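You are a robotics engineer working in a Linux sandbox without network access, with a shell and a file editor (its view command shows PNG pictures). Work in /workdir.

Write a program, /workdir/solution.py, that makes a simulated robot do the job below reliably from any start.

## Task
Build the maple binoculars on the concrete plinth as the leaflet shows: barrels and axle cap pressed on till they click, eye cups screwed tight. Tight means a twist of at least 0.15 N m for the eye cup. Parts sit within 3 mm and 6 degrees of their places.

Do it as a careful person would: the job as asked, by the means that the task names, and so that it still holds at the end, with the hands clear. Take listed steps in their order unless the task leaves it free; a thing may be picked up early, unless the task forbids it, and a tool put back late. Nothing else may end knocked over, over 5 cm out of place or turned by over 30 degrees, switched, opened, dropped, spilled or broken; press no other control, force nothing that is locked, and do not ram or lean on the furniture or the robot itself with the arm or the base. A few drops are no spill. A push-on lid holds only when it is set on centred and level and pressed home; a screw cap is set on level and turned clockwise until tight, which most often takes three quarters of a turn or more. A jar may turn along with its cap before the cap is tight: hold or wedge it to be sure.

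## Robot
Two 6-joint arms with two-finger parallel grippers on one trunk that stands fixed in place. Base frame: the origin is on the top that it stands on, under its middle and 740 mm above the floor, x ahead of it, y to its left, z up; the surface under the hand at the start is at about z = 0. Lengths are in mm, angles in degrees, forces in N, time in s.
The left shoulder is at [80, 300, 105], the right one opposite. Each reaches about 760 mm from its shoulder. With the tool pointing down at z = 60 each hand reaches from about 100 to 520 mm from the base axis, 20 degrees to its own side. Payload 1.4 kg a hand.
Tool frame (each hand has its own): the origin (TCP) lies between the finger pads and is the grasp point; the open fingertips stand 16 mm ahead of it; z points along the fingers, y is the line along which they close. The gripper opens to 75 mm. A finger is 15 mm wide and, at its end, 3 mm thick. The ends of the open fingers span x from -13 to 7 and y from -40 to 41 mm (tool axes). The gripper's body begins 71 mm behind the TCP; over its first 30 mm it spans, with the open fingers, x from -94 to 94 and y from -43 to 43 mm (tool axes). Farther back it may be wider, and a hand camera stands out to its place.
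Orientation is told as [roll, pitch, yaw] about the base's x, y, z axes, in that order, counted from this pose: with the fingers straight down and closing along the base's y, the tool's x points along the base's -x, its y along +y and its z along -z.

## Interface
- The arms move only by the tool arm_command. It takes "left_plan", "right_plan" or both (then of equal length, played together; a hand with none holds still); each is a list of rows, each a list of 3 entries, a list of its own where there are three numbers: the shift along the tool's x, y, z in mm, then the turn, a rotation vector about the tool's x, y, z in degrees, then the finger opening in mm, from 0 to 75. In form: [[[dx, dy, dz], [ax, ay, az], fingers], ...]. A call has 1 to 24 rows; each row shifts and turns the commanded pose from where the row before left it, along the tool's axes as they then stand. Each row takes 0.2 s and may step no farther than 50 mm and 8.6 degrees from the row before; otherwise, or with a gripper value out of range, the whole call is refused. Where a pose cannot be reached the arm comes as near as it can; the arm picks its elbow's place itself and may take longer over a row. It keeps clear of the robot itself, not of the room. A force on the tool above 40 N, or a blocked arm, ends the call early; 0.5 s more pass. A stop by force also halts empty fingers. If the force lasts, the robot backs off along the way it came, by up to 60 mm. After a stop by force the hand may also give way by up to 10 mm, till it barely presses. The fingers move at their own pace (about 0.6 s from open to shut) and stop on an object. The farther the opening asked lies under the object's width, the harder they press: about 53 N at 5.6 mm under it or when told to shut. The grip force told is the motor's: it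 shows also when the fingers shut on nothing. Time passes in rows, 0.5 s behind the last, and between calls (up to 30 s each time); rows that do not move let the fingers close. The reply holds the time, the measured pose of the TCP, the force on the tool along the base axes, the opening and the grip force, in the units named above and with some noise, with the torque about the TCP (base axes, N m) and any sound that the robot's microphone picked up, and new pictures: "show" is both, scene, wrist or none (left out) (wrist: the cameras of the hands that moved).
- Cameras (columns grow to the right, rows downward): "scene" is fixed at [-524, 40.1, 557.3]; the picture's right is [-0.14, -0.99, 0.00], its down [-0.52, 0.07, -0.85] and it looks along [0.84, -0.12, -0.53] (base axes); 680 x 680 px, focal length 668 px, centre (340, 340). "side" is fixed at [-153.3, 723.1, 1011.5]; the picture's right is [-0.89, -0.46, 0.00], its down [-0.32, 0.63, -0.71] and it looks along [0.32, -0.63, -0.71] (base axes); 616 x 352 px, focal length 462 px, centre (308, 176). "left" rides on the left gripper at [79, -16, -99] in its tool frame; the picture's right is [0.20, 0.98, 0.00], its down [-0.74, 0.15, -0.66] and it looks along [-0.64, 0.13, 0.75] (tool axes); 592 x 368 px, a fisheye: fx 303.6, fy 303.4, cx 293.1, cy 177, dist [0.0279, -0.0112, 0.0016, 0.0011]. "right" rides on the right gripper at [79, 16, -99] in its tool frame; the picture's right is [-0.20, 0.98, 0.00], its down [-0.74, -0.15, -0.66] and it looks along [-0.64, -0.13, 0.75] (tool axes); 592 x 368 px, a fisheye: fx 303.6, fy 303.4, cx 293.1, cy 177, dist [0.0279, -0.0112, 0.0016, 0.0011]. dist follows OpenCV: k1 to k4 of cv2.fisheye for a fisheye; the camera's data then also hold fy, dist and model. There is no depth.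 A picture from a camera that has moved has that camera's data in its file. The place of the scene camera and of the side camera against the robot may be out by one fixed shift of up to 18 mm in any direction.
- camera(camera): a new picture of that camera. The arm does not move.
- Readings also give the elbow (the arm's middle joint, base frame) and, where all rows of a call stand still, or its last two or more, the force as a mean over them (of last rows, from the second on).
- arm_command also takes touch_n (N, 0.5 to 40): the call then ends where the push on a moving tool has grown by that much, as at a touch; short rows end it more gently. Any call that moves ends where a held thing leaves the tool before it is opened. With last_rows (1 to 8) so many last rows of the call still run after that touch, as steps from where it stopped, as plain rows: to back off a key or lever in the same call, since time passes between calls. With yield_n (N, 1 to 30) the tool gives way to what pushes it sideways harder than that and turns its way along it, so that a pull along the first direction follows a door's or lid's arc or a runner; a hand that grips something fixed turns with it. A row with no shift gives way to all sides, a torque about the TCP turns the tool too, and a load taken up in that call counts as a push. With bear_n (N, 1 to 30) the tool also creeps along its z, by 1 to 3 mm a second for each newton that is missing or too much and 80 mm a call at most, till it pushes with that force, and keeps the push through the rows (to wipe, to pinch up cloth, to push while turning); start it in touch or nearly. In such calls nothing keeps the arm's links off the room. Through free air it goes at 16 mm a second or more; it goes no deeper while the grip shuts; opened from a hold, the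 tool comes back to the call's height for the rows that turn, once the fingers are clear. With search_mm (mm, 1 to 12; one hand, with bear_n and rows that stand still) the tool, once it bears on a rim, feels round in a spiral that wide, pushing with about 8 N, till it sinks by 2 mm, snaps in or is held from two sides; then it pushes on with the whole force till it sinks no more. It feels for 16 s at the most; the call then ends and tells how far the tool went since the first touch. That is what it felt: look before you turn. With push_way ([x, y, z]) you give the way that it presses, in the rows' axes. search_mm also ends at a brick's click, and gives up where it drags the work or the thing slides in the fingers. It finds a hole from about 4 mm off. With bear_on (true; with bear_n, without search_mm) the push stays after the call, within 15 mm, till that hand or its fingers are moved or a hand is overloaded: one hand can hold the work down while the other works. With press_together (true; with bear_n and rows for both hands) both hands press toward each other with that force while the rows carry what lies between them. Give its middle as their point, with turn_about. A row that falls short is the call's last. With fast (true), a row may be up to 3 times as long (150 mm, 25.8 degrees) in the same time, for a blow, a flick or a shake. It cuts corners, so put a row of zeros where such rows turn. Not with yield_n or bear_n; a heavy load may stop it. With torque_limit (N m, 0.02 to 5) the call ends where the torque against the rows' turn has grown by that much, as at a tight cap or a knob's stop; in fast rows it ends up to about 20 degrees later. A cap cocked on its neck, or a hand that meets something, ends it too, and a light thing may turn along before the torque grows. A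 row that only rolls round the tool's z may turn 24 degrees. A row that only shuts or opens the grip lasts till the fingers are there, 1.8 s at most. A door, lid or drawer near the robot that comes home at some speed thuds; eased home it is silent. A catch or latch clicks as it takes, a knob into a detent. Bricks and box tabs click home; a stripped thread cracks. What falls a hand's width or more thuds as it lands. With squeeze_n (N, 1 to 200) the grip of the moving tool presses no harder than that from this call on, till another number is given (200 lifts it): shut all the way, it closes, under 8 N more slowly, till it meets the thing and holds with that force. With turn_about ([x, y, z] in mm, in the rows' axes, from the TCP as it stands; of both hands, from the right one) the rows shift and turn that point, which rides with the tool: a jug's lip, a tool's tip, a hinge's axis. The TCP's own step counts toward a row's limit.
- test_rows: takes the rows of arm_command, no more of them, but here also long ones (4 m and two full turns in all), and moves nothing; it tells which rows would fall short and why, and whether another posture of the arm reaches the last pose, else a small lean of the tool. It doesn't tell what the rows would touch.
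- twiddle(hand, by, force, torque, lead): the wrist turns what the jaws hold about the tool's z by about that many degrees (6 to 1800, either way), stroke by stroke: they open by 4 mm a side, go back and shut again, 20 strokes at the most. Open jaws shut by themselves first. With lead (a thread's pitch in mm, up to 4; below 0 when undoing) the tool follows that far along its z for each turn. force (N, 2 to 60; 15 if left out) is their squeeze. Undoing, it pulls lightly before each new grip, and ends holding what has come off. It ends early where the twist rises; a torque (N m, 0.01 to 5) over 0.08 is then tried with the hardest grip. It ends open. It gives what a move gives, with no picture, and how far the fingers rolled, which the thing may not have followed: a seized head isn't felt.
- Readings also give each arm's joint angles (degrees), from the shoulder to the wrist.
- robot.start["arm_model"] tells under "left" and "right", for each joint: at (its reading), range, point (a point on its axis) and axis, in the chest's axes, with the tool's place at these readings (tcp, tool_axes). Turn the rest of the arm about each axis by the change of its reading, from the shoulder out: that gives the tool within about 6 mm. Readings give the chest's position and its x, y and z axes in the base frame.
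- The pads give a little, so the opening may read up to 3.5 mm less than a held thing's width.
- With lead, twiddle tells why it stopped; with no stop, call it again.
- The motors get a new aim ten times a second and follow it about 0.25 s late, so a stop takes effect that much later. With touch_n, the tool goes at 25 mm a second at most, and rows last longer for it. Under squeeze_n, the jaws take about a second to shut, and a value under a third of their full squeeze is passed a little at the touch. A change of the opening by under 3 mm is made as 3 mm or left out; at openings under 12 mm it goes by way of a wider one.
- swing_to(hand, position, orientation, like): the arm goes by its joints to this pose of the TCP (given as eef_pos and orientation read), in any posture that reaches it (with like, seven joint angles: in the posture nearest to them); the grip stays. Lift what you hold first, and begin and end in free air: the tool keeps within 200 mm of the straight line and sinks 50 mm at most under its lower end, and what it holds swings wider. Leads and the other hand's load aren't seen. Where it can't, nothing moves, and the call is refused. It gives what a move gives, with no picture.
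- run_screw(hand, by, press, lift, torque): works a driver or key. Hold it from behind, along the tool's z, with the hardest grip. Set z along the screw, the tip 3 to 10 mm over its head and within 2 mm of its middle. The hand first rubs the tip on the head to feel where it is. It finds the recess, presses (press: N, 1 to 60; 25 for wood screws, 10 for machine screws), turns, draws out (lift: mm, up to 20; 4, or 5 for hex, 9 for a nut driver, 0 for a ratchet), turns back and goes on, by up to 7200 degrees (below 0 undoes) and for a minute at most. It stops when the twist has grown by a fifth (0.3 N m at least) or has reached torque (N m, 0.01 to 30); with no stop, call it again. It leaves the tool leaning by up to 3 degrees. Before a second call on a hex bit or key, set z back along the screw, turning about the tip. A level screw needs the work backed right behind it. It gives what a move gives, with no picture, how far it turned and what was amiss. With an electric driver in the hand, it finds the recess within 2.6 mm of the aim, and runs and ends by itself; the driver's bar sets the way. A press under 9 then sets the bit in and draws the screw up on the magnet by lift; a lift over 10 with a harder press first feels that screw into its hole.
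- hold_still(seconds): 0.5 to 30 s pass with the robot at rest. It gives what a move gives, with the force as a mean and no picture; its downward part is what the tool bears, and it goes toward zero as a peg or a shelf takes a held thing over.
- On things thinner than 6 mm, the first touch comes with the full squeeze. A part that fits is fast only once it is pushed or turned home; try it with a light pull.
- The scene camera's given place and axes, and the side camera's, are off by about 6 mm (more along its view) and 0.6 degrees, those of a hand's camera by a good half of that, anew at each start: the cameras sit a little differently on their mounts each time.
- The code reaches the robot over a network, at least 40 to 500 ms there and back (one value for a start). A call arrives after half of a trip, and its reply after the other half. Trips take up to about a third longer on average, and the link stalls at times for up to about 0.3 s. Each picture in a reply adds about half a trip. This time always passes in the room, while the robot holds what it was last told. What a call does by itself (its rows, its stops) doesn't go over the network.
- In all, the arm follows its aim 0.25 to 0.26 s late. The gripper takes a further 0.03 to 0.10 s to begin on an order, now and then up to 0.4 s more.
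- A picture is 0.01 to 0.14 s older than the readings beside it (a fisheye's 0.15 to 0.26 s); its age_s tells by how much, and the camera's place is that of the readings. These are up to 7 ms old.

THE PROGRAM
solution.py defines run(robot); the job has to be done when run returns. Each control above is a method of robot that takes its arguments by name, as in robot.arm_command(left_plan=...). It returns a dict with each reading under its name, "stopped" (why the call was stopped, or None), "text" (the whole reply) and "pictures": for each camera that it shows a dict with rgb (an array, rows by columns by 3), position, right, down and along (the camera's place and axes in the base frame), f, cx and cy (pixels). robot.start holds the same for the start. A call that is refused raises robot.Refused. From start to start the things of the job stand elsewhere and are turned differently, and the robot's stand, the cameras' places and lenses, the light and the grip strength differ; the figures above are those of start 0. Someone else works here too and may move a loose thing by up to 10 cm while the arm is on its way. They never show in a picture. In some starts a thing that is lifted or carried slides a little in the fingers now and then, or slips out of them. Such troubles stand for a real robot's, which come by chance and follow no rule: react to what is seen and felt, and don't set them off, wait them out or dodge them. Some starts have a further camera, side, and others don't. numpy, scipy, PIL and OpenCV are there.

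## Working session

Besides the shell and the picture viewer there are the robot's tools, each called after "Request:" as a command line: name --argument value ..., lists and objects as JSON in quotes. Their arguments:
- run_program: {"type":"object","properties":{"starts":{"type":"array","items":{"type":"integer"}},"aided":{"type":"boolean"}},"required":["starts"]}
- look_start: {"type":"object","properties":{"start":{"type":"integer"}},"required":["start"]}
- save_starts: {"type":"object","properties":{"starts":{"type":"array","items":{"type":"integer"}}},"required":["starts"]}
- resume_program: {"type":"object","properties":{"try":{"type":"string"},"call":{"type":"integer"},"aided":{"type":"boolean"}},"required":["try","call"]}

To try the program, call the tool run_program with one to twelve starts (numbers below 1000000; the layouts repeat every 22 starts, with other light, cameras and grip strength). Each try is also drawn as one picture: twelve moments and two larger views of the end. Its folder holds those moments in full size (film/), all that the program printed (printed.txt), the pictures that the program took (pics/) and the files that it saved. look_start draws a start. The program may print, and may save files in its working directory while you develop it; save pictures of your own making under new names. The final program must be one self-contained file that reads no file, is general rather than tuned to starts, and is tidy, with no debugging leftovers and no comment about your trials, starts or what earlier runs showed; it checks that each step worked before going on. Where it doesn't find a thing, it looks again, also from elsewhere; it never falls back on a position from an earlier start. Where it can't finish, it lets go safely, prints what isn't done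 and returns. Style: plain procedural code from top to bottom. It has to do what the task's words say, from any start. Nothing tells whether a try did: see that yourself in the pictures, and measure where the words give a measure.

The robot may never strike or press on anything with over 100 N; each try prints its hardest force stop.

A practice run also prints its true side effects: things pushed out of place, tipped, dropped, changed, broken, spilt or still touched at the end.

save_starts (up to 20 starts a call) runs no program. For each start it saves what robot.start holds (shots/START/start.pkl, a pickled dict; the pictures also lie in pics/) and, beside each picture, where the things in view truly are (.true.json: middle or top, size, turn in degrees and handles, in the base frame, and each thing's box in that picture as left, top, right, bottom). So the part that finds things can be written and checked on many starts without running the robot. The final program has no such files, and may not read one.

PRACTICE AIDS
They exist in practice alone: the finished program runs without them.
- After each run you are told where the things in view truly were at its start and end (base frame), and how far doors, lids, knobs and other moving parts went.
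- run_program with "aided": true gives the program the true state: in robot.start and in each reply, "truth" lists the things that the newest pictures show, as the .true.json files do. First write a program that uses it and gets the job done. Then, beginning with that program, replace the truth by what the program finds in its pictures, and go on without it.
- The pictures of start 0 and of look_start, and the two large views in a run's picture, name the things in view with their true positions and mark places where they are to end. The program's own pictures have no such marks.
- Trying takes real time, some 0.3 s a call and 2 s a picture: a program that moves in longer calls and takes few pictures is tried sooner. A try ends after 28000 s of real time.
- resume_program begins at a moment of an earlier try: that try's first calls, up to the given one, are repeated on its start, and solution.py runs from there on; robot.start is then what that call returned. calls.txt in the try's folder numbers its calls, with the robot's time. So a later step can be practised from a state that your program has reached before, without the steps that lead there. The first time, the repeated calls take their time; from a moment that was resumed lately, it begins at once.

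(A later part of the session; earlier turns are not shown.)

```bash
cd /workdir; cat src/3_see.py
```

```text
# ---------------------------------------------------------------- pictures

# Log red/green and log blue/green, counted from those of the table top.
COLOURS = {"table": (0, 0), "grey": (0.16, 0.12), "concrete": (0.2, -0.04), "maple": (0.31, -0.13),
           "walnut": (0.52, -0.21), "red": (1.1, 0.02), "blue": (-0.45, 0.6), "brass": (0.42, -0.8),
           "floor": (-0.05, 0.22)}
COLOUR_INDEX = {name: i for i, name in enumerate(list(COLOURS) + ["black"])}


def picture_pose(picture):
    left, _, right = np.linalg.svd(np.array([picture["right"], picture["down"], picture["along"]]).T)
    pose = shift(*picture["position"])
    pose[:3, :3] = left @ right
    return pose


def table_tone(tones, camera):
    """The table top as this camera shows it: the greenest large area, unless a greener one has been seen before."""
    greenness = np.array([-1, -0.75, 0])
    lit, smooth = tones[..., 2] > 3.8, cv2.medianBlur(tones, 5) @ greenness
    table = lit & (smooth >= np.percentile(smooth[lit], 92))
    for _ in range(3):
        own = np.median(tones[table], 0)
        off = norm(tones[..., :2] - own[:2], axis=-1)
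        table = lit & (off < off[lit].min() + 0.08)
    before = job.table_colour.setdefault(camera, own)
    if table.mean() > 0.1 and (own - before) @ greenness > -0.06:
        job.table_colour[camera] = own
    return job.table_colour[camera]


def colour_map(rgb, camera):
    """Names each pixel's colour. The table top is the reference, which takes out the camera's cast."""
    light = np.log(cv2.GaussianBlur(rgb.astype(np.float32), (0, 0), 1.0) + 6)
    tones = np.dstack([light[..., 0] - light[..., 1], light[..., 2] - light[..., 1], light[..., 1]])
    red, blue, green = np.moveaxis(tones - table_tone(tones, camera), -1, 0)
    names = np.argmin([(red - a) ** 2 + (blue - b) ** 2 for a, b in COLOURS.values()], 0).astype(np.uint8)
    names[(names <= COLOUR_INDEX["concrete"]) & (names > 0) & (green < -0.35)] = COLOUR_INDEX["black"]
    names[(names == 0) & (green < -1.1)] = COLOUR_INDEX["black"]
    return names


def new_view(picture, camera):
    rgb = np.asarray(picture["rgb"])
    view = Record(focal=np.array([picture["f"], picture.get("fy", picture["f"])]),
                  centre=np.array([picture["cx"], picture["cy"]]), dist=picture.get("dist"),
                  limit=np.array(rgb.shape[1::-1]) - 1, pose=picture_pose(picture), arm=job.arms.get(camera),
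                  tone=cv2.GaussianBlur(rgb.astype(np.float32) + 6, (0, 0), 0.5),
                  colours=colour_map(rgb, camera), light=job.table_colour[camera][2],
                  hand=np.zeros(rgb.shape[:2], np.uint8), seen={})
    if view.arm:
        view.read = solve(view.arm.base, view.pose @ inv(view.arm.mount)) - GIVE * view.arm.strain
        view.width = view.arm.width
        for side, piece in HAND_PIECES:
            corners = apply(inv(mount(view.arm)) @ shift(y=side * view.width / 2), piece.corners)
            between = np.linspace(corners[:, None], corners[None], 7).reshape(-1, 3)
            paint(view.hand, project(view, between[between[:, 2] > 1]))
        view.hand = cv2.dilate(view.hand, np.ones((7, 7)))
    return view


def fisheye_gain(view, angle):
    return 1 + np.polyval(list(view.dist)[::-1] + [0], angle ** 2)


def project(view, points):
    """The pixels of points that are given in the camera's axes."""
    if view.dist is None:
        scale = 1 / np.maximum(points[..., 2], 1)
    else:
        off = np.hypot(points[..., 0], points[..., 1]) + 1e-9
        angle = np.arctan2(off, points[..., 2])
        scale = angle * fisheye_gain(view, np.minimum(angle, 1.5)) / off
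    return points[..., :2] * scale[..., None] * view.focal + view.centre


def on_level(view, pixels, z):
    """Where the pixels' rays meet the height z; far away for rays that do not go down."""
    flat = (np.asarray(pixels, float) - view.centre) / view.focal
    off = norm(flat, axis=-1, keepdims=True)
    angle = np.arctan(off)
    if view.dist is not None:
        for _ in range(5):
            angle = off / fisheye_gain(view, angle)
    ray = np.concatenate([unit(flat) * np.sin(angle), np.cos(angle)], -1) @ view.pose[:3, :3].T
    return view.pose[:3, 3] + ray * np.abs(view.pose[2, 3] - z) / np.maximum(-ray[..., 2:], 0.01)


def within(view, pixels, border=0):
    return ((pixels >= border) & (pixels <= view.limit - border)).all(-1)


def sample(image, pixels):
    x, y = (np.clip(pixels[..., i] + 0.5, 0, image.shape[1 - i] - 1).astype(int) for i in (0, 1))
    return image[y, x]


def paint(mask, pixels):
    cv2.fillConvexPoly(mask, cv2.convexHull(np.round(pixels * 8).astype(np.int32)), 1, shift=3)


def silhouette(view, hulls, pose):
    """The mask of a shape at this pose in the camera's axes."""
    mask = np.zeros_like(view.hand)
    for hull in hulls:
        paint(mask, project(view, apply(pose, hull)))
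    return mask


# ---------------------------------------------------------------- what a picture should show

def place_camera(view):
    """Updates the view's pose, and how that pose depends on the arm's errors."""
    arm = view.arm
    poses = chain(true_base(arm), view.read + joint_error(arm, view.read))
    view.pose = poses[6] @ mount(arm)
    joints = jacobian(poses, view.pose[:3, 3])
    view.by_error = np.hstack([lever(view.pose[:3, 3] - true_base(arm)[:3, 3]), joints, joints * loads(view.read),
                               joints, block_diag(poses[6, :3, :3], poses[6, :3, :3])])


def world_pose(part):
    """A held part's pose is kept in the axes of that hand's camera."""
    return tool_pose(part.holder) @ mount(part.holder) @ part.pose if part.holder else part.pose


def seen_pose(view, part):
    return part.pose if part.holder and part.holder is view.arm else inv(view.pose) @ world_pose(part)


def seen_by_state(view, part):
    """How the part's pose in the camera's axes depends on the filter's state."""
    matrix = np.zeros((6, len(job.doubt)))
    if part.holder:
        matrix[:, part.slot] = np.eye(6)
    else:
        axes = block_diag(view.pose[:3, :3].T, view.pose[:3, :3].T)
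        matrix[:, part.slot] = axes
        matrix[:, view.arm.slot] = -axes @ lever(part.pose[:3, 3] - view.pose[:3, 3]) @ view.by_error
    return matrix


def edges(form, eye):
    """A shape's rims and the lines where its sides turn away from the eye: points, sharp corners, and tangents.

    The tangents' length is the points' weight. It is less where two faces meet in view, as there the light decides,
    and well rounded corners count only where they are part of the outline.
    """
    corners, along, faces, chamfers = form.rims
    to_side, to_flat = ((eye - corners) * faces[:, 0]).sum(1)[:, None], ((eye - corners) * faces[:, 1]).sum(1)[:, None]
    outer = to_side * to_flat < 0
    rim = corners - chamfers * np.where(outer & (np.abs(to_side) > np.abs(to_flat)), faces[:, 0], faces[:, 1])
    plain = (outer | (chamfers < 0.65))[:, 0]
    points, tangents = [], [(along * np.where(outer, 1, 0.4))[plain]]
    for layer in form.layers:
        foot, rise, grow = outline(layer, layer.r0), layer.z1 - layer.z0, layer.r1 - layer.r0
        facing = ((eye[:2] - foot) * AROUND).sum(1) > grow / rise * (eye[2] - layer.z0)
        count = int(rise / 2)
        for i in np.flatnonzero(facing != np.roll(facing, 1)):
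            along = np.r_[AROUND[i] * grow, rise] / count
            points.append(np.r_[foot[i], layer.z0] + (np.arange(count)[:, None] + 0.5) * along)
            tangents.append(np.tile(along, (count, 1)))
    return np.vstack([rim[plain]] + points), np.vstack([corners[plain]] + points), np.vstack(tangents)


def behind_layers(layers, points, eye, margin):
    """Which points the layers, grown by the margin, hide from the eye."""
    way = eye - points
    way[np.abs(way) < 1e-6] = 1e-6
    start = 0.5 / norm(way, axis=1)
    flat = (way[:, :2] ** 2).sum(1)
    hidden = np.zeros(len(points), bool)
    for layer in layers:
        ends = (np.array([[layer.z0 + 0.1], [layer.z1 - 0.1]]) - points[:, 2]) / way[:, 2]
        enter, leave = np.maximum(ends.min(0), start), np.minimum(ends.max(0), 1)
        closest = [((x - points[:, 0]) * way[:, 0] - points[:, 1] * way[:, 1]) / flat for x in {layer.x0, layer.x1}]
        across = [(layer.x0 - points[:, 0]) / way[:, 0], -points[:, 1] / way[:, 1]]
        steps = np.minimum(np.maximum([enter, leave] + across + closest, enter), leave)
        on = points + steps[..., None] * way
        blocked = (enter < leave) & (side_distance(layer, on).min(0) < margin)
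        for x, radius in layer.holes:
            blocked &= np.hypot(on[:2, :, 0] - x, on[:2, :, 1]).max(0) > radius - margin
        hidden |= blocked
    return hidden


def behind_hand(arm, width, points):
    """Which points, given in the camera's axes, the hand hides."""
    hidden = np.zeros(len(points), bool)
    for side, piece in HAND_PIECES:
        camera = shift(y=-side * width / 2) @ mount(arm)
        room = 1.0 - piece.faces[:, 3] - piece.faces[:, :3] @ camera[:3, 3]
        rate = points @ camera[:3, :3].T @ piece.faces[:, :3].T + 1e-9
        enter = np.where(rate < 0, room / rate, 0).max(1)
        hidden |= enter < np.where(rate > 0, room / rate, 1).min(1).clip(max=1)
    return hidden


def in_sight(view, part, pose, points):
    """Which points of a part, at this pose in the camera's axes, the picture shows."""
    seen = apply(pose, points)
    keep = within(view, project(view, seen), 4)
    keep[keep] = ~behind_layers(part.form.layers, points[keep], inv(pose)[:3, 3], -0.15)
    keep[keep] = ~behind_hand(view.arm, view.width, seen[keep])
    middle = apply(pose, part.form.middle)
    for other in job.parts + job.leaflet[:1]:
        if other is part or not keep.any():
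            continue
        other_pose = seen_pose(view, other)
        centre = apply(other_pose, other.form.middle)
        along = np.clip(centre @ middle / (middle @ middle), 0, 1)
        if norm(centre - along * middle) < other.form.size + part.form.size:
            back = inv(other_pose)
            keep[keep] = ~behind_layers(other.form.layers, apply(back, seen[keep]), back[:3, 3], 0.5)
    return keep


def visible_edges(view, part, pose):
    points, corners, tangents = edges(part.form, inv(pose)[:3, 3])
    keep = in_sight(view, part, pose, corners)
    return points[keep], tangents[keep]


# ---------------------------------------------------------------- matching edges

def crossing(view, pose, points, tangents):
    """For edge points: pixel, direction across the edge, length in pixels, and pixels across per step of the pose."""
    seen, along = apply(pose, points), tangents @ pose[:3, :3].T
    normal = unit(np.cross(seen, along))
    pixels, across, ahead = project(view, np.stack([seen, seen + 0.1 * normal, seen + 0.1 * along]))
    rate = 10 * norm(across - pixels, axis=1)[:, None]
    by_step = rate * np.c_[normal, np.cross(seen - pose[:3, 3], normal) * DEG]
    return pixels, unit(across - pixels), 10 * norm(ahead - pixels, axis=1), by_step


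def contrast(tone, pixels, across):
    """How strongly brightness and colour change across the edge at these pixels (points x samples x 2)."""
    along = across[:, None, ::-1] * [1, -1]
    change = 0
    for aside, sign in itertools.product((-0.7, 0.7), (-0.5, 0.5)):
        at = (pixels + aside * along + sign * across[:, None]).astype(np.float32)
        light = cv2.remap(tone, at, None, cv2.INTER_LINEAR, borderMode=cv2.BORDER_REPLICATE)
        change = change + sign * light
    grey = change.mean(-1, keepdims=True)
    return np.sqrt((grey[..., 0] ** 2 + 2 * ((change - grey) ** 2).sum(-1)) / (4 * light.mean((1, 2))[:, None]))


def nearest_edge(view, pixels, across, reach):
    """How far across each point the likeliest edge lies, and how strong it is."""
    offsets = np.arange(-reach - 0.5, reach + 0.51, 0.5)
    strength = contrast(view.tone, pixels[:, None] + across[:, None] * offsets[:, None], across)
    left, here, right = strength[:, :-2], strength[:, 1:-1], strength[:, 2:]
    peaks = here * (here >= left) * (here > right)
    best = (np.arange(len(pixels)), (peaks * np.exp(-(offsets[1:-1] / reach) ** 2)).argmax(1))
    fine = 0.25 * (left - right)[best] / np.minimum((left - 2 * here + right)[best], -1e-6)
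    return offsets[1:-1][best[1]] + np.clip(fine, -0.25, 0.25), peaks[best]


def best_shift(view, pixels, across, doubt, reach):
    """The shift in the picture that lays the edge points best on edges."""
    some = slice(None, None, len(pixels) // 100 + 1)
    shifts = grid(*[np.linspace(-reach, reach, int(min(2 * reach + 1, 51)))] * 2)
    unlikely = ((shifts @ inv(doubt + np.eye(2))) * shifts).sum(1)
    shifts, unlikely = shifts[unlikely < 14], unlikely[unlikely < 14]
    strength = contrast(view.tone, pixels[some, None] + shifts, across[some])
    return shifts[(np.minimum(strength, 0.45).mean(0) * (1 - 0.015 * unlikely)).argmax()]


def match(view, part, pose, doubt, farthest=45):
    """Fits the part's edges to the picture, from a pose in the camera's axes that has this covariance.

    Gives the step from that pose and how many pixels it moves the edges, the picture's evidence as information
    and pull, and the share and length of the edges found.
    """
    points, tangents = visible_edges(view, part, pose)
    if len(points) < 12:
        return None
    pixels, across, length, by_step = crossing(view, pose, points, tangents)
    if length.sum() < 30:
        return None
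    step, reaches = np.zeros(6), (2.5, 1.5, 1.5)
    loose = np.sqrt(((by_step @ doubt) * by_step).sum(1).max())
    if loose > 1.0:
        middle = apply(pose, points.mean(0))
        moves = (project(view, middle + np.eye(3)) - project(view, middle)).T @ lever(middle - pose[:3, 3])[:3]
        spread_px = moves @ doubt @ moves.T
        found = best_shift(view, pixels, across, spread_px, min(3 * loose, farthest))
        gain = doubt @ moves.T @ inv(spread_px + 0.3 * np.eye(2))
        warp = np.sqrt(((by_step @ (doubt - gain @ moves @ doubt)) * by_step).sum(1).mean())
        step, reaches = gain @ found, [reach for reach in (10, 8, 6, 5) if reach < 2.5 * warp] + [4, 3, 2.5, 2, 1.5, 1.5]
    for reach in reaches:
        pixels, across, length, by_step = crossing(view, nudge(pose, step), points, tangents)
        offset, strength = nearest_edge(view, pixels, across, reach)
        weight = np.minimum(length / 3, 1) * np.clip((strength - 0.12) / 0.5, 0, 1) / 0.4 ** 2
        wanted, miss = offset + by_step @ step, offset
        for scale in (reach / 2, reach / 3, reach / 4):
            weighed = by_step.T * weight / (1 + (miss / scale) ** 2)
            information, pull = weighed @ by_step, weighed @ wanted
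            step = np.linalg.solve(np.eye(6) + doubt @ information, doubt @ pull)
            miss = wanted - by_step @ step
    good = (np.abs(miss) < np.maximum(0.7, 0.4 * norm(by_step[:, :3], axis=1))) & (strength > 0.2)
    return Record(step=step, pose=nudge(pose, step), information=information, pull=pull,
                  share=length[good].sum() / length.sum(), length=length[good].sum(),
                  moved=np.sqrt(np.average((by_step @ step) ** 2, weights=length)))


def colour_share(view, part, pose, colour):
    """The share of the part's open surface that shows this colour."""
    mask = cv2.erode(silhouette(view, part.form.body, pose), np.ones((3, 3))) > view.hand
    return np.mean(view.colours[mask] == COLOUR_INDEX[colour]) if mask.sum() > 15 else np.nan


# ---------------------------------------------------------------- the filter

def correct(by_state, information, pull):
    """One Kalman update of the arms' errors and the parts' poses."""
    shared = job.doubt @ by_state.T
    gain = shared @ inv(np.eye(len(pull)) + information @ by_state @ shared)
    change = gain @ pull
    job.doubt -= gain @ information @ shared.T
    job.doubt = (job.doubt + job.doubt.T) / 2
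    for arm in job.arms.values():
        arm.error = arm.error + change[arm.slot]
    for part in job.parts:
        part.pose = nudge(part.pose, change[part.slot])


def set_doubt(slot, spreads):
    job.doubt[slot, :] = job.doubt[:, slot] = 0
    job.doubt[slot, slot] = np.diag(np.square(spreads))


def looseness(part, spreads):
    """The covariance of a part's pose for these spreads along and about the table's axes."""
    axes = world_pose(part)[:3, :3] @ part.pose[:3, :3].T
    spin = part.pose[:3, 2] * (part.form.period == 0)
    factor = block_diag(axes.T, (np.eye(3) - np.outer(spin, spin)) @ axes.T) * spreads
    return factor @ factor.T


def add_doubt(part, spreads):
    job.doubt[part.slot, part.slot] += looseness(part, spreads)


def reset_doubt(part, spreads):
    set_doubt(part.slot, np.zeros(6))
    add_doubt(part, spreads)


def evidence(view, part, fit):
    """A fit's information and pull, allowing for the bias that blur gives to the edges of small things."""
    ray = apply(fit.pose, part.form.middle)
    pixel = norm(ray) / view.focal[0]
    bias = block_diag(np.eye(3) * (0.05 + 0.2 * pixel) ** 2 + np.outer(ray, ray) * (0.15 * pixel / part.form.size) ** 2,
                      np.eye(3) * (0.3 * pixel / part.form.size / DEG) ** 2)
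    damping = inv(np.eye(6) + fit.information @ bias)
    return damping @ fit.information, damping @ fit.pull


def use_fit(view, part, fit):
    correct(seen_by_state(view, part), *evidence(view, part, fit))
    place_camera(view)
    view.seen[part.number] = fit


def try_part(view, part, farthest=45):
    by_state = seen_by_state(view, part)
    return match(view, part, seen_pose(view, part), by_state @ job.doubt @ by_state.T, farthest)


def in_picture(view, part):
    middle = apply(seen_pose(view, part), part.form.middle)
    return norm(middle) < 40 * part.form.size and within(view, project(view, middle), -300 * part.form.size / norm(middle))


SLIP = [0.7, 0.7, 3, 3, 3, 1]  # how a part may slide in the fingers


def follow_held(view, part):
    """Keeps the pose that a held part had when it was gripped, unless the picture plainly shows that it has slid."""
    own = job.doubt[part.slot, part.slot]
    loose = own + looseness(part, SLIP)
    fit = match(view, part, part.pose, loose)
    if not fit:
        return
    kept, hand = part.pose, inv(mount(part.holder)) @ PINCH
    for angle in (-12, 12, -25, 25) if fit.share < 0.6 else ():
        pose = hand @ turn(1, angle) @ inv(hand) @ kept
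        other = match(view, part, pose, loose)
        if other and other.share > max(fit.share + 0.15, 0.65):
            part.pose, fit = pose, other
    if fit.share > 0.45:
        information, pull = evidence(view, part, fit)
        gains = [pull @ doubt @ np.linalg.solve(np.eye(6) + information @ doubt, pull) for doubt in (own, loose)]
        view.seen[part.number] = fit
        if part.pose is not kept or gains[1] - gains[0] > 12 and fit.moved > 1:
            add_doubt(part, SLIP)
            use_fit(view, part, fit)


def try_nearby(view, part, fit):
    """A part that fits badly may have been shifted or turned a little, a built one within its play. Gives the better fit."""
    by_state, kept = seen_by_state(view, part), part.pose
    spreads, share, length = ([1.5, 1.5, 0, 0.3, 0.3, 3], 0.85, 120) if part.built else ([4, 4, 0, 0, 0, 8], 0.65, 0)
    doubt = by_state @ job.doubt @ by_state.T + by_state[:, part.slot] @ looseness(part, spreads) @ by_state[:, part.slot].T
    for angle in (0, -18, 18) if part.form.period and not part.built else (0,):
        pose = nudge(kept, np.r_[0, 0, 0, 0, 0, angle])
        other = match(view, part, inv(view.pose) @ pose, doubt)
        if other and other.share > max(fit.share + 0.15, share) and other.length > length:
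            part.pose, fit = pose, other
    if part.pose is not kept:
        add_doubt(part, spreads)
    return fit


def absorb(view):
    """Matches the known parts in a hand's picture, the plainest first. Gives the loose ones that fit badly, and how."""
    arm = view.arm
    arm.error[JITTER] = 0
    set_doubt(slice(arm.slot.start + JITTER.start, arm.slot.start + JITTER.stop), ERROR_SPREAD[JITTER])
    place_camera(view)
    view.seen, doubted = {}, []
    if held_by(arm):
        follow_held(view, held_by(arm))
    for part in sorted(job.parts, key=lambda part: norm(seen_pose(view, part)[:3, 3]) / part.form.size):
        fit = not part.holder and in_picture(view, part) and try_part(view, part)
        if not fit:
            continue
        if fit.share < 0.72 and job.surveyed:
            fit = try_nearby(view, part, fit)
        if fit.share > 0.5 and not colour_share(view, part, fit.pose, "table") > 0.6:
            use_fit(view, part, fit)
        if not part.built and (fit.share < 0.75 or part.number not in view.seen):
            doubted.append((part, fit.share))
    return doubted
```

```bash
cd /workdir; cat src/4_find.py src/5_move.py
```

```text
# ---------------------------------------------------------------- finding parts

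def named(name):
    return [part for part in job.parts if part.name == name]


def lacking():
    return [name for name in SHAPES if len(named(name)) < (2 if name in PAIRED else 1)]


def add_part(name, pose):
    number = min(set(range(MOST_PARTS)) - {part.number for part in job.parts})
    part = Record(name=name, form=SHAPES[name], pose=pose, number=number, holder=None, built=False,
                  slot=slice(2 * ERRORS + 6 * number, 2 * ERRORS + 6 * number + 6))
    job.parts.append(part)
    level = 0.15 if slant(pose) < 1 else 1.0
    reset_doubt(part, [40, 40, level, level, level, 10])
    return part


def known(part):
    return any(other is part for other in job.parts)


def forget(part):
    if known(part):
        job.parts[:] = [other for other in job.parts if other is not part]
        set_doubt(part.slot, np.zeros(6))


def lose(part, place):
    """Forgets a part that has got away near a place, and may have fallen over."""
    job.dropped.add(part.name)
    job.last_place = place
    forget(part)


def rests(name):
    """The poses in which a part is looked for, each with the period of its turn about the vertical."""
    form = SHAPES[name]
    fallen = form.fallen if name == "barrel" or name in job.dropped else []
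    return [(np.eye(4), form.period)] + [(rest, form.period if on_head(rest) else 360) for rest in fallen]


def guesses(view, blob, name, blind):
    """For each way that a kind of part may rest, the poses that cover a patch of colour best, with their overlaps."""
    form = SHAPES[name]
    rows, columns = np.nonzero(blob)
    centre, to_camera, best = np.array([columns.mean(), rows.mean()]), inv(view.pose), []
    for rest, period in rests(name):
        middle = apply(rest, np.vstack(form.body)).mean(0)
        aim, found = on_level(view, centre, middle[2]), []
        if norm(aim - view.pose[:3, 3]) > 30 * form.size:
            continue
        for yaw in range(0, max(period, 1), 12):
            pose = shift(*aim[:2]) @ turn(2, yaw) @ shift(*-middle[:2]) @ rest
            mask = silhouette(view, form.body, to_camera @ pose)
            moments = cv2.moments(mask & ~blind, True)
            if not 0.5 < moments["m00"] / len(rows) < 2:
                continue
            pose[:3, 3] += aim - on_level(view, np.array([moments["m10"], moments["m01"]]) / moments["m00"], middle[2])
            mask = silhouette(view, form.body, to_camera @ pose)
            whole, mask = cv2.countNonZero(mask), mask & ~blind
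            if cv2.countNonZero(mask) > 0.6 * whole:
                found.append((cv2.countNonZero(mask & blob) / cv2.countNonZero(mask | blob), name, pose))
        found.sort(key=lambda guess: -guess[0])
        best += found[:3] + [guess for guess in found[3:] if form.size < 15 and guess[0] > found[0][0] - 0.12]
    return best


def band_round(mask):
    return cv2.dilate(mask, np.ones((13, 13))) > cv2.dilate(mask, np.ones((7, 7)))


def table_round(view, mask, blind):
    """The share of bare table in a band round a mask."""
    around = band_round(mask) & (blind == 0)
    return np.mean(view.colours[around] == COLOUR_INDEX["table"]) if around.any() else 0


WARM = ("maple", "walnut", "red")


def warm_colour(view, blob):
    """Tells the warm colours apart by a whole patch, since glare makes single pixels look alike."""
    table = view.tone[band_round(blob) & (view.colours == COLOUR_INDEX["table"])]
    light = np.log(view.tone[blob > 0] / np.median(table, 0))
    red, green = np.percentile([light[:, 0] - light[:, 1], light[:, 1]], 75, axis=1)
    return "red" if red > 0.78 else "walnut" if red - 0.3 * green > 0.43 else "maple"


def identify(view, patch, blind, wanted):
    """The wanted part that a patch of colour plainly shows, with its pose and fit; or None."""
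    kinds = [name for name, form in SHAPES.items() if form.colour == patch.colour]
    if patch.area < 60 or not set(kinds) & set(wanted):
        return None
    found = [guess for name in kinds for guess in guesses(view, patch.blob, name, blind) if guess[0] > 0.6]
    if not any(name in wanted for _, name, _ in found):
        return None
    scored = []
    for overlap, name, pose in found:
        part = add_part(name, pose)
        fit = try_part(view, part, farthest=3)
        forget(part)
        if fit and fit.share > 0.55:
            scored.append(Record(score=overlap + fit.share, name=name, pose=pose, fit=fit))
    best = max(scored, key=lambda entry: entry.score - 0.1 * lies(entry.pose), default=None)
    if not best or best.score < max([1.35] + [entry.score + 0.12 for entry in scored if entry.name != best.name]):
        return None
    if lies(best.pose):  # its pin may seem to be hidden behind it, but the pose that shows the pin has more edges
        best = max((entry for entry in scored if lies(entry.pose) and entry.score > best.score - 0.12), key=lambda entry: entry.fit.length)
    on_table = table_round(view, silhouette(view, SHAPES[best.name].body, best.fit.pose), blind) > 0.55
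    last = job.surveyed and set(kinds) & set(lacking()) == {best.name}
    plain = patch.whole > 0.93 or len(kinds) == 1 or best.fit.share > 0.8 and (best.fit.length > 150 or last and patch.whole > 0.7)
    return best if on_table and plain and best.name in wanted else None


def patches(view, wanted):
    """The patches of colour that stand alone on the table and may be wanted parts, and where nothing can be told."""
    blind = view.hand.copy()
    for thing in job.parts + job.leaflet + job.planned:
        if in_picture(view, thing):
            blind |= cv2.dilate(silhouette(view, thing.form.hulls, seen_pose(view, thing)), np.ones((5, 5)))
    beside_blind, found = cv2.dilate(blind, np.ones((3, 3))), []
    for colours in sorted({WARM if SHAPES[name].colour in WARM else (SHAPES[name].colour,) for name in wanted}):
        mask = np.isin(view.colours, [COLOUR_INDEX[colour] for colour in colours]).astype(np.uint8) & ~blind
        mask = cv2.morphologyEx(mask, cv2.MORPH_OPEN, np.ones((3, 3)))
        for contour in cv2.findContours(mask, cv2.RETR_EXTERNAL, cv2.CHAIN_APPROX_NONE)[0]:
            rim, blob = contour[:, 0], cv2.drawContours(np.zeros_like(blind), [contour], 0, 1, -1)
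            if within(view, rim, 1).mean() > 0.6 and table_round(view, blob, blind) > 0.4:
                found.append(Record(area=cv2.countNonZero(blob), blob=blob, pixel=rim.mean(0),
                                    colour=warm_colour(view, blob) if colours is WARM else colours[0],
                                    whole=np.mean(within(view, rim, 1) & (sample(beside_blind, rim) == 0))))
    return sorted(found, key=lambda patch: -patch.area), blind


def reconsider(view, part, share):
    """Forgets a part that fits badly if it is plainly gone, or if its patch plainly shows something else."""
    pose, doubt = seen_pose(view, part), job.doubt.copy()
    near = norm(pose[:3, 3]) < 20 * part.form.size
    gone = job.surveyed and near and part.number not in view.seen and colour_share(view, part, pose, "table") > 0.6
    forget(part)
    if gone:
        return
    mask = silhouette(view, part.form.body, pose)
    found, blind = patches(view, [part.name])
    patch = next((patch for patch in found if (mask & patch.blob).sum() > 0.2 * patch.area), None)
    guess = patch and identify(view, patch, blind, SHAPES)
    if not guess or guess.fit.share < share + 0.15:
        job.parts.append(part)
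        job.doubt = doubt
    elif guess.name in lacking():
        use_fit(view, add_part(guess.name, guess.pose), guess.fit)


def read_view(view):
    """Learns all that a hand's picture shows of the known parts, and adds the lacking ones that it shows."""
    for part, share in absorb(view):
        reconsider(view, part, share)
    if lacking():
        found, blind = patches(view, lacking())
        for patch in found:
            guess = identify(view, patch, blind, lacking())
            if guess:
                use_fit(view, add_part(guess.name, guess.pose), guess.fit)


# ---------------------------------------------------------------- keeping clear

BOARD_WIDTH, BOARD_LENGTH, BOARD_LEAN = 422, 303, 30
BOARD = shape("grey", [solid(0, BOARD_LENGTH + 4, 1, x=(0, 30), y=BOARD_WIDTH / 2)])
STAND = shape("grey", [solid(0, 60, 1, x=(40, 192), y=BOARD_WIDTH / 2), solid(60, 200, 1, x=(120, 192), y=BOARD_WIDTH / 2)])
TABLE = Record(layers=[solid(-100, 0, 2000)])
POST = shape("grey", [solid(0, 40, 54), solid(40, 90, 44)])
POLE = shape("grey", [solid(0, 600, 30)])
ARM_BASE = shape("grey", [solid(0, 6, 5, x=(-45, 45), y=100), solid(6, 150, 50)])
KEEP_OUT = [solid(0, 60, 55, y=72), solid(60, 85, 44, y=72), solid(85, 165, 68)]  # the robot goes no nearer to an arm's base
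OWN_CIRCLE = 165  # the room that an arm needs round its base, also beyond the table's edge
FIRST_WALLS = np.array([[1.0, 0, 370], [0, 1, 465], [0, -1, 465]])  # normal and distance; they hold till the table is mapped
TALLEST_PART = 78
ROOM = 14  # kept round the hand and what it carries on their way


def fixture(form, pose):
    return Record(form=form, pose=pose, holder=None, built=True)


def held_by(arm):
    return next((part for part in job.parts if part.holder is arm), None)


def opened_balls(arm, opening):
    return arm.balls[:, :4] + np.outer(arm.balls[:, 4], [0, opening / 2, 0, 0])


def arm_balls(arm, joints, opening, laden=True):
    """Centres, radii, and the number of those that go with the hand, for an array of postures."""
    poses = chain(true_base(arm), joints)
    hand, part = opened_balls(arm, opening), held_by(arm)
    if part and laden:
        hand = np.vstack([hand, np.c_[apply(mount(arm) @ part.pose, part.form.balls[:, :3]), part.form.balls[:, 3]]])
    groups = [(6, hand)] + list(LINK_BALLS.items())
    return (np.concatenate([apply(poses[:, link], balls[:, :3]) for link, balls in groups], 1),
            np.concatenate([balls[:, 3] for _, balls in groups]), len(hand))


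def clearance(arm, joints, opening, ignore=(), laden=True):
    """For each posture, the least room between the arm and all else; 40 stands for plenty."""
    centres, radii, in_hand = arm_balls(arm, joints, opening, laden)
    room = np.minimum(centres[..., 2] - radii + np.where(radii < 6, 8, 0), 40)
    to_wall = (job.walls[:, 2] - centres[..., :2] @ job.walls[:, :2].T).min(-1)
    room = np.minimum(room, np.maximum(to_wall, OWN_CIRCLE - norm(centres[..., :2] - arm.base[:2, 3], axis=-1)) - radii)
    own = centres[:, :in_hand, None] - centres[:, None, in_hand:in_hand + len(LINK_BALLS[1]):2]
    room[:, :in_hand] = np.minimum(room[:, :in_hand], norm(own, axis=-1).min(-1) - radii[:in_hand] - 45)
    as_read = arm_balls(arm, joints - arm.error[ZERO], opening, False)
    bare = as_read[0][:, :as_read[2]] - arm.error[:3]
    allowed = np.min([distance_to(KEEP_OUT, bare - each.base[:3, 3]) for each in job.arms.values()]
                     + [distance_to(POST.layers, bare) - 8], 0)
    room[:, :as_read[2]] = np.minimum(room[:, :as_read[2]], allowed - radii[:as_read[2]])
    squares = (centres ** 2).sum(-1)
    for thing in job.parts + job.fixtures + job.leaflet + job.planned:
        if thing.holder or any(thing is other for other in ignore):
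            continue
        middle = apply(thing.pose, thing.form.middle)
        near = squares - 2 * centres @ middle + middle @ middle < (thing.form.size + radii + 30) ** 2
        if thing.form is ARM_BASE and norm(thing.pose[:3, 3] - arm.base[:3, 3]) < 1:
            near[:, in_hand:] = False
        if near.any():
            distance = distance_to(thing.form.layers, apply(inv(thing.pose), centres[near]))
            radius = radii[np.nonzero(near)[1]]
            room[near] = np.minimum(room[near], distance - radius - (0 if thing.built else np.minimum(radius / 2, 5)))
    other = other_arm(arm)
    far, far_radii, _ = arm_balls(other, other.rest[None], 75, False)
    far, far_radii, big = far[0, far_radii > 3], far_radii[far_radii > 3], radii > 3
    apart = np.sqrt(np.abs(squares[:, big, None] - 2 * centres[:, big] @ far.T + (far ** 2).sum(1))) - far_radii
    room[:, big] = np.minimum(room[:, big], apart.min(-1) - radii[big] - 40)
    return room.min(1)


def lowest(arm, joints):
    """For each posture, the height of the lowest point of the hand and what it carries."""
    centres, radii, in_hand = arm_balls(arm, joints, 75)
    return (centres[:, :in_hand, 2] - radii[:in_hand]).min(1)


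def other_arm(arm):
    return next(other for other in job.arms.values() if other is not arm)


STRIDE = np.array([3.5, 3.5, 3.5, 6, 6, 7.5])  # degrees of each joint for a row


def between(start, end, pace=1.0):
    """The postures from start (left out) to end, at most pace strides apart."""
    count = int(np.abs((end - start) / STRIDE).max() / pace) + 1
    return np.linspace(start, end, count + 1)[1:]


def route(arm, start, goal, opening):
    """Postures that lead from start to goal without touching anything, above the loose parts where the ends allow."""
    at_ends = clearance(arm, np.array([start, goal]), opening)
    floor = min(TALLEST_PART + 5, lowest(arm, np.array([start, goal])).min() - 5)

    def clear(a, b):
        for pace in (2, 0.35):
            path = between(a, b, pace)
            off_ends = [np.abs((path - end) / STRIDE).max(1) for end in (start, goal)]
            need = np.min([np.full(len(path), ROOM)] + [room - 2 + off for room, off in zip(at_ends, off_ends)], 0)
            if lowest(arm, path).min() < floor or (clearance(arm, path, opening) < need).any():
                return False
        return True

    if clear(start, goal):
        return [goal]
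    leaving, arriving = [], []
    for scatter in (1, 2, 4, 7):
        share = job.random.uniform(-0.1, 1.1, (150, 1)).clip(0, 1)
        stops = start + share * (goal - start) + scatter * (
            job.random.normal(size=(150, 6)) * [3, 5, 5, 6, 5, 8] + [0, -5, 0, 0, 0, 0])
        stops = stops[(slack(arm, stops) > 4) & (lowest(arm, stops) > floor)]
        stops = stops[clearance(arm, stops, opening) > ROOM + 5] if len(stops) else stops
        for stop in sorted(stops, key=lambda s: norm((s - start) / STRIDE) + norm((s - goal) / STRIDE))[:25]:
            from_start, to_goal = clear(start, stop), clear(stop, goal)
            if from_start and to_goal:
                return [stop, goal]
            leaving += [stop] * from_start
            arriving += [stop] * to_goal
        pairs = sorted(itertools.product(leaving, arriving), key=lambda pair: norm((pair[0] - pair[1]) / STRIDE))
        for first, second in pairs[:25]:
            if clear(first, second):
                return [first, second, goal]
    raise Trouble(f"the {arm.name} arm finds no free way")


# ---------------------------------------------------------------- moving

# A command has to lead a joint: by its friction, by more of that for each N m of load, and by its sag for each N m.
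RUB, DRAG, SAG = range(3)
LEAD_MEAN = np.array([[0.6, 0.5, 0.5, 1.25, 1.15, 0.9], [0, 0.14, 0.14, 0, 0, 0], [0, -0.04, -0.04, -0.15, 0, 0]])
LEAD_SPREAD = np.array([[0.1, 0.1, 0.1, 0.2, 0.2, 0.15], [0, 0.02, 0.02, 0, 0, 0], [0, 0.02, 0.02, 0.15, 0.15, 0]])

# A joint cannot be led by less than a few tenths of a degree. A short pulse beyond KICK moves it by smaller steps.
KICK = np.array([0.95, 1.0, 1.0, 1.7, 1.6, 1.2])
KICK_YIELD = 0.45  # degrees of movement for each degree of pulse
KICK_SCATTER = np.array([0.5, 0.5, 0.5, 0.25, 0.17, 0.17])  # as a share of the step
JOINTS = np.arange(6)
DRIFT_ROWS = 30  # after so many rows their sum may no longer be the commanded pose


def take_readings(reply):
    """Follows the joint readings, less the give of the links. Pictures set them more finely."""
    for arm in job.arms.values():
        arm.angles = list(reply[arm.name + "_joint angles"])
        angles = np.delete(arm.angles, 2) - [0, 0, 0, 0, 90, 0]
        angles[[0, 4, 5]] *= -np.sign(arm.base[1, 3])
        arm.strain = np.zeros(6) if arm.aim is None else arm.aim - angles
        arm.read = arm.read + (angles - GIVE * arm.strain) - arm.told
        arm.told, arm.width = angles - GIVE * arm.strain, reply[arm.name + "_gripper_width"]
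    job.heard += str(reply.get("heard") or "")
    return reply


def anchor(arm):
    """Rows count from the commanded pose, which is unknown after a stop and drifts on long ways. This sets it anew."""
    aim = rest_aim(arm, posture(arm))
    pose = chain(arm.base, aim)[6]
    level = pose @ DOWN
    angles = [np.arctan2(level[2, 1], level[2, 2]), -np.arcsin(level[2, 0]), np.arctan2(level[1, 0], level[0, 0])]
    try:
        reply = job.robot.swing_to(hand=arm.name, position=pose[:3, 3].tolist(),
                                   orientation=(np.array(angles) / DEG).tolist(), like=arm.angles)
    except job.robot.Refused:
        if arm.aim is None:
            arm.aim, arm.sent, arm.rows = aim, pose, DRIFT_ROWS + 1
        return
    arm.aim, arm.sent, arm.rows = aim, pose, 0
    take_readings(reply)


def command(arm, aims, opening=None, **options):
    """Plays commanded joint angles as rows, then sets a new opening. Where it ends early, arm.aim is None.

    The rows are rounded as the robot rounds them, so that their sum stays its commanded pose.
    """
    if arm.aim is None:
        anchor(arm)
    aims, rows = list(np.clip(aims, LOWEST + 0.2, HIGHEST - 0.2)), []
    for start, end in zip([arm.aim] + aims, aims):
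        step = gap(arm.sent, chain(arm.base, end)[6])
        count = int(max(norm(step[:3]) / 44, norm(step[3:]) / 8)) + 1
        for pose in chain(arm.base, np.linspace(start, end, count + 1)[1:])[:, 6]:
            step = inv(arm.sent) @ pose
            rows.append([step[:3, 3].round(1).tolist(), rotvec(step).round(2).tolist(), arm.opening])
            arm.sent = arm.sent @ nudge(np.eye(4), np.ravel(rows[-1][:2]))
    if opening is not None:
        arm.opening = float(np.clip(opening, 0, 75))
        rows.append([[0, 0, 0], [0, 0, 0], arm.opening])
    arm.rows += len(rows)
    for first in range(0, len(rows), 24):
        arm.aim = None
        reply = job.robot.arm_command(**{arm.name + "_plan": rows[first:first + 24]}, **options)
        if reply["stopped"] or any("out of reach" in key for key in reply):
            break
        arm.aim = aims[-1]
    return take_readings(reply)


def rest_aim(arm, joints):
    """The command under which the joints stand unstrained in this true posture."""
    return joints - joint_error(arm, joints - arm.error[ZERO]) + arm.lead[SAG] * loads(joints)


def friction(arm, joints):
    """How far a command has to lead each joint to keep it moving."""
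    return arm.lead[RUB] + arm.lead[DRAG] * np.abs(loads(joints))


def leading(arm, path):
    """The commands that lead the joints through true postures, and the way that each joint went last."""
    before, way, aims = posture(arm), np.zeros(6), []
    for point in path:
        moving = np.abs(point - before) > 0.02
        way, before = np.where(moving, np.sign(point - before), way), np.where(moving, point, before)
        aims.append(rest_aim(arm, before) + way * friction(arm, before))
    return aims, way


def drive(arm, path, **options):
    """Moves through true postures and eases off at the end."""
    aims, way = leading(arm, path)
    command(arm, aims + aims[-1:] * 2 + [rest_aim(arm, path[-1])], **options)
    return way


def learn_lead(arm, way, miss):
    """A Kalman update of the arm's leads, from how far the joints that went this way have fallen short."""
    load = loads(arm.read)
    rates = np.hstack([np.diag(way), np.diag(way * np.abs(load)), np.diag(np.abs(way) * load)])
    doubt = arm.lead_doubt + np.diag(LEAD_SPREAD.ravel() ** 2) / 200
    gain = doubt @ rates.T @ inv(rates @ doubt @ rates.T + 0.3 ** 2 * np.eye(6))
    arm.lead += (gain @ np.clip(miss, -0.8, 0.8)).reshape(3, 6)
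    arm.lead_doubt = doubt - gain @ rates @ doubt


def free_move(arm, path):
    """A move that meets nothing, and so shows how far the joints lag."""
    if arm.rows > DRIFT_ROWS:
        anchor(arm)
    start = posture(arm)
    way = drive(arm, path)
    if arm.aim is None:
        raise Trouble(f"the {arm.name} arm was stopped on its way")
    learn_lead(arm, way * (way * (path[-1] - start) > 1), path[-1] - posture(arm))


def travel(arm, goal):
    path, start = [], posture(arm)
    for stop in route(arm, start, goal, max(arm.width, 0 if held_by(arm) else arm.opening)):
        ease = np.linspace(0, 1, int(1.3 * len(between(start, stop))) + 2)[1:, None]
        path += list(start + (stop - start) * (1 - np.cos(np.pi * ease)) / 2)
        start = stop
    free_move(arm, path)


def glide(arm, joints, point, goal, pace):
    """Postures, pace mm apart, that take a point of the hand (a pose in the tool's axes) straight to a goal.

    Where a joint is at its limit, the hand leans instead.
    """
    base, weights, path = true_base(arm), np.array([1, 1, 1, 0.7, 0.7, 0.7]), []
    low, high = LOWEST + 1.7 + arm.error[ZERO], HIGHEST - 1.7 + arm.error[ZERO]
    start = chain(base, joints)[6] @ point
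    step = gap(start, goal)
    for share in np.linspace(0, 1, int(max(norm(step[:3]), 2 * norm(step[3:])) / pace) + 2)[1:]:
        for _ in range(4):
            poses = chain(base, joints)
            now = poses[6] @ point
            miss = gap(now, nudge(start, share * step)) * weights
            rates = jacobian(poses, now[:3, 3]) * weights[:, None]
            for _ in range(2):
                change = np.linalg.solve(rates.T @ rates + 0.05 * np.eye(6), rates.T @ miss)
                rates = rates * ~(((joints >= high) & (change > 0)) | ((joints <= low) & (change < 0)))
            joints = np.clip(joints + np.clip(change, -5, 5), low, high)
        path.append(joints)


def inch(arm, change):
    """A small step of some joints."""
    read, start, way = arm.read, posture(arm), np.sign(change)
    end = rest_aim(arm, start + change)
    if np.abs(change).max() > 0.8:
        drive(arm, [start + change * (np.abs(change) > 0.4)])
        return
    rows = (way > 0).astype(int), JOINTS
    pulse = way * (arm.kick[rows] + arm.lead[DRAG] * np.abs(loads(start))) + change / KICK_YIELD
    command(arm, [rest_aim(arm, start) + pulse, end, end])
    arm.read = np.where((way == 0) & (np.abs(arm.read - read) < 0.15), read, arm.read)
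    short = np.clip(way * (start + change - posture(arm)), -0.3, 0.3)
    arm.kick[rows] = np.clip(arm.kick[rows] + 0.4 * short / KICK_YIELD, KICK - 0.6, KICK + 0.6)


JOINT_SETS = grid(*[(0, 1)] * 6)[1:]


def amend(arm, now, goal, weights):
    """Inches a pose that goes with the hand towards its goal, by the set of joints that promises most."""
    if arm.rows > DRIFT_ROWS:
        anchor(arm)
    miss = weights @ gap(now, goal)
    rates = weights @ jacobian(chain(true_base(arm), posture(arm)), now[:3, 3])
    used = rates * JOINT_SETS[:, None]
    changes = np.linalg.solve(used.transpose(0, 2, 1) @ used + 0.1 * np.eye(6), (miss @ used)[..., None])[..., 0]
    scatter = (0.06 * JOINT_SETS + KICK_SCATTER * np.minimum(np.abs(changes), 0.6)) * norm(rates, axis=0)
    beyond = slack(arm, posture(arm) + changes) < min(1.7, slack(arm, posture(arm)) - 0.01)
    caution = 0.7 if norm(miss) < 2.5 else 0.2
    inch(arm, changes[np.argmin(norm(miss - changes @ rates.T, axis=1) ** 2 + caution * norm(scatter, axis=1) ** 2 + 100 * beyond)])


def settle(arm, point, goal, weights, tries=10):
    """Inches a point of the hand (a pose in the tool's axes) to its goal. Gives the weighted miss that is left."""
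    for attempt in range(tries + 1):
        now = tool_pose(arm) @ point
        miss = norm(weights @ gap(now, goal))
        if miss < 1 + 0.025 * attempt ** 2 or attempt == tries:
            return miss
        amend(arm, now, goal, weights)


def relax(arm):
    command(arm, [rest_aim(arm, posture(arm))] * 2)


def set_fingers(arm, opening):
    command(arm, [rest_aim(arm, posture(arm))], opening)


def look(arm, searching=False):
    """Takes a picture with the hand's camera. It corrects the known parts' poses and, when searching, the list of parts."""
    view = new_view(job.robot.camera(camera=arm.name)["pictures"][arm.name], arm.name)
    arm.read = view.read
    if searching:
        read_view(view)
    else:
        absorb(view)
    return view
```

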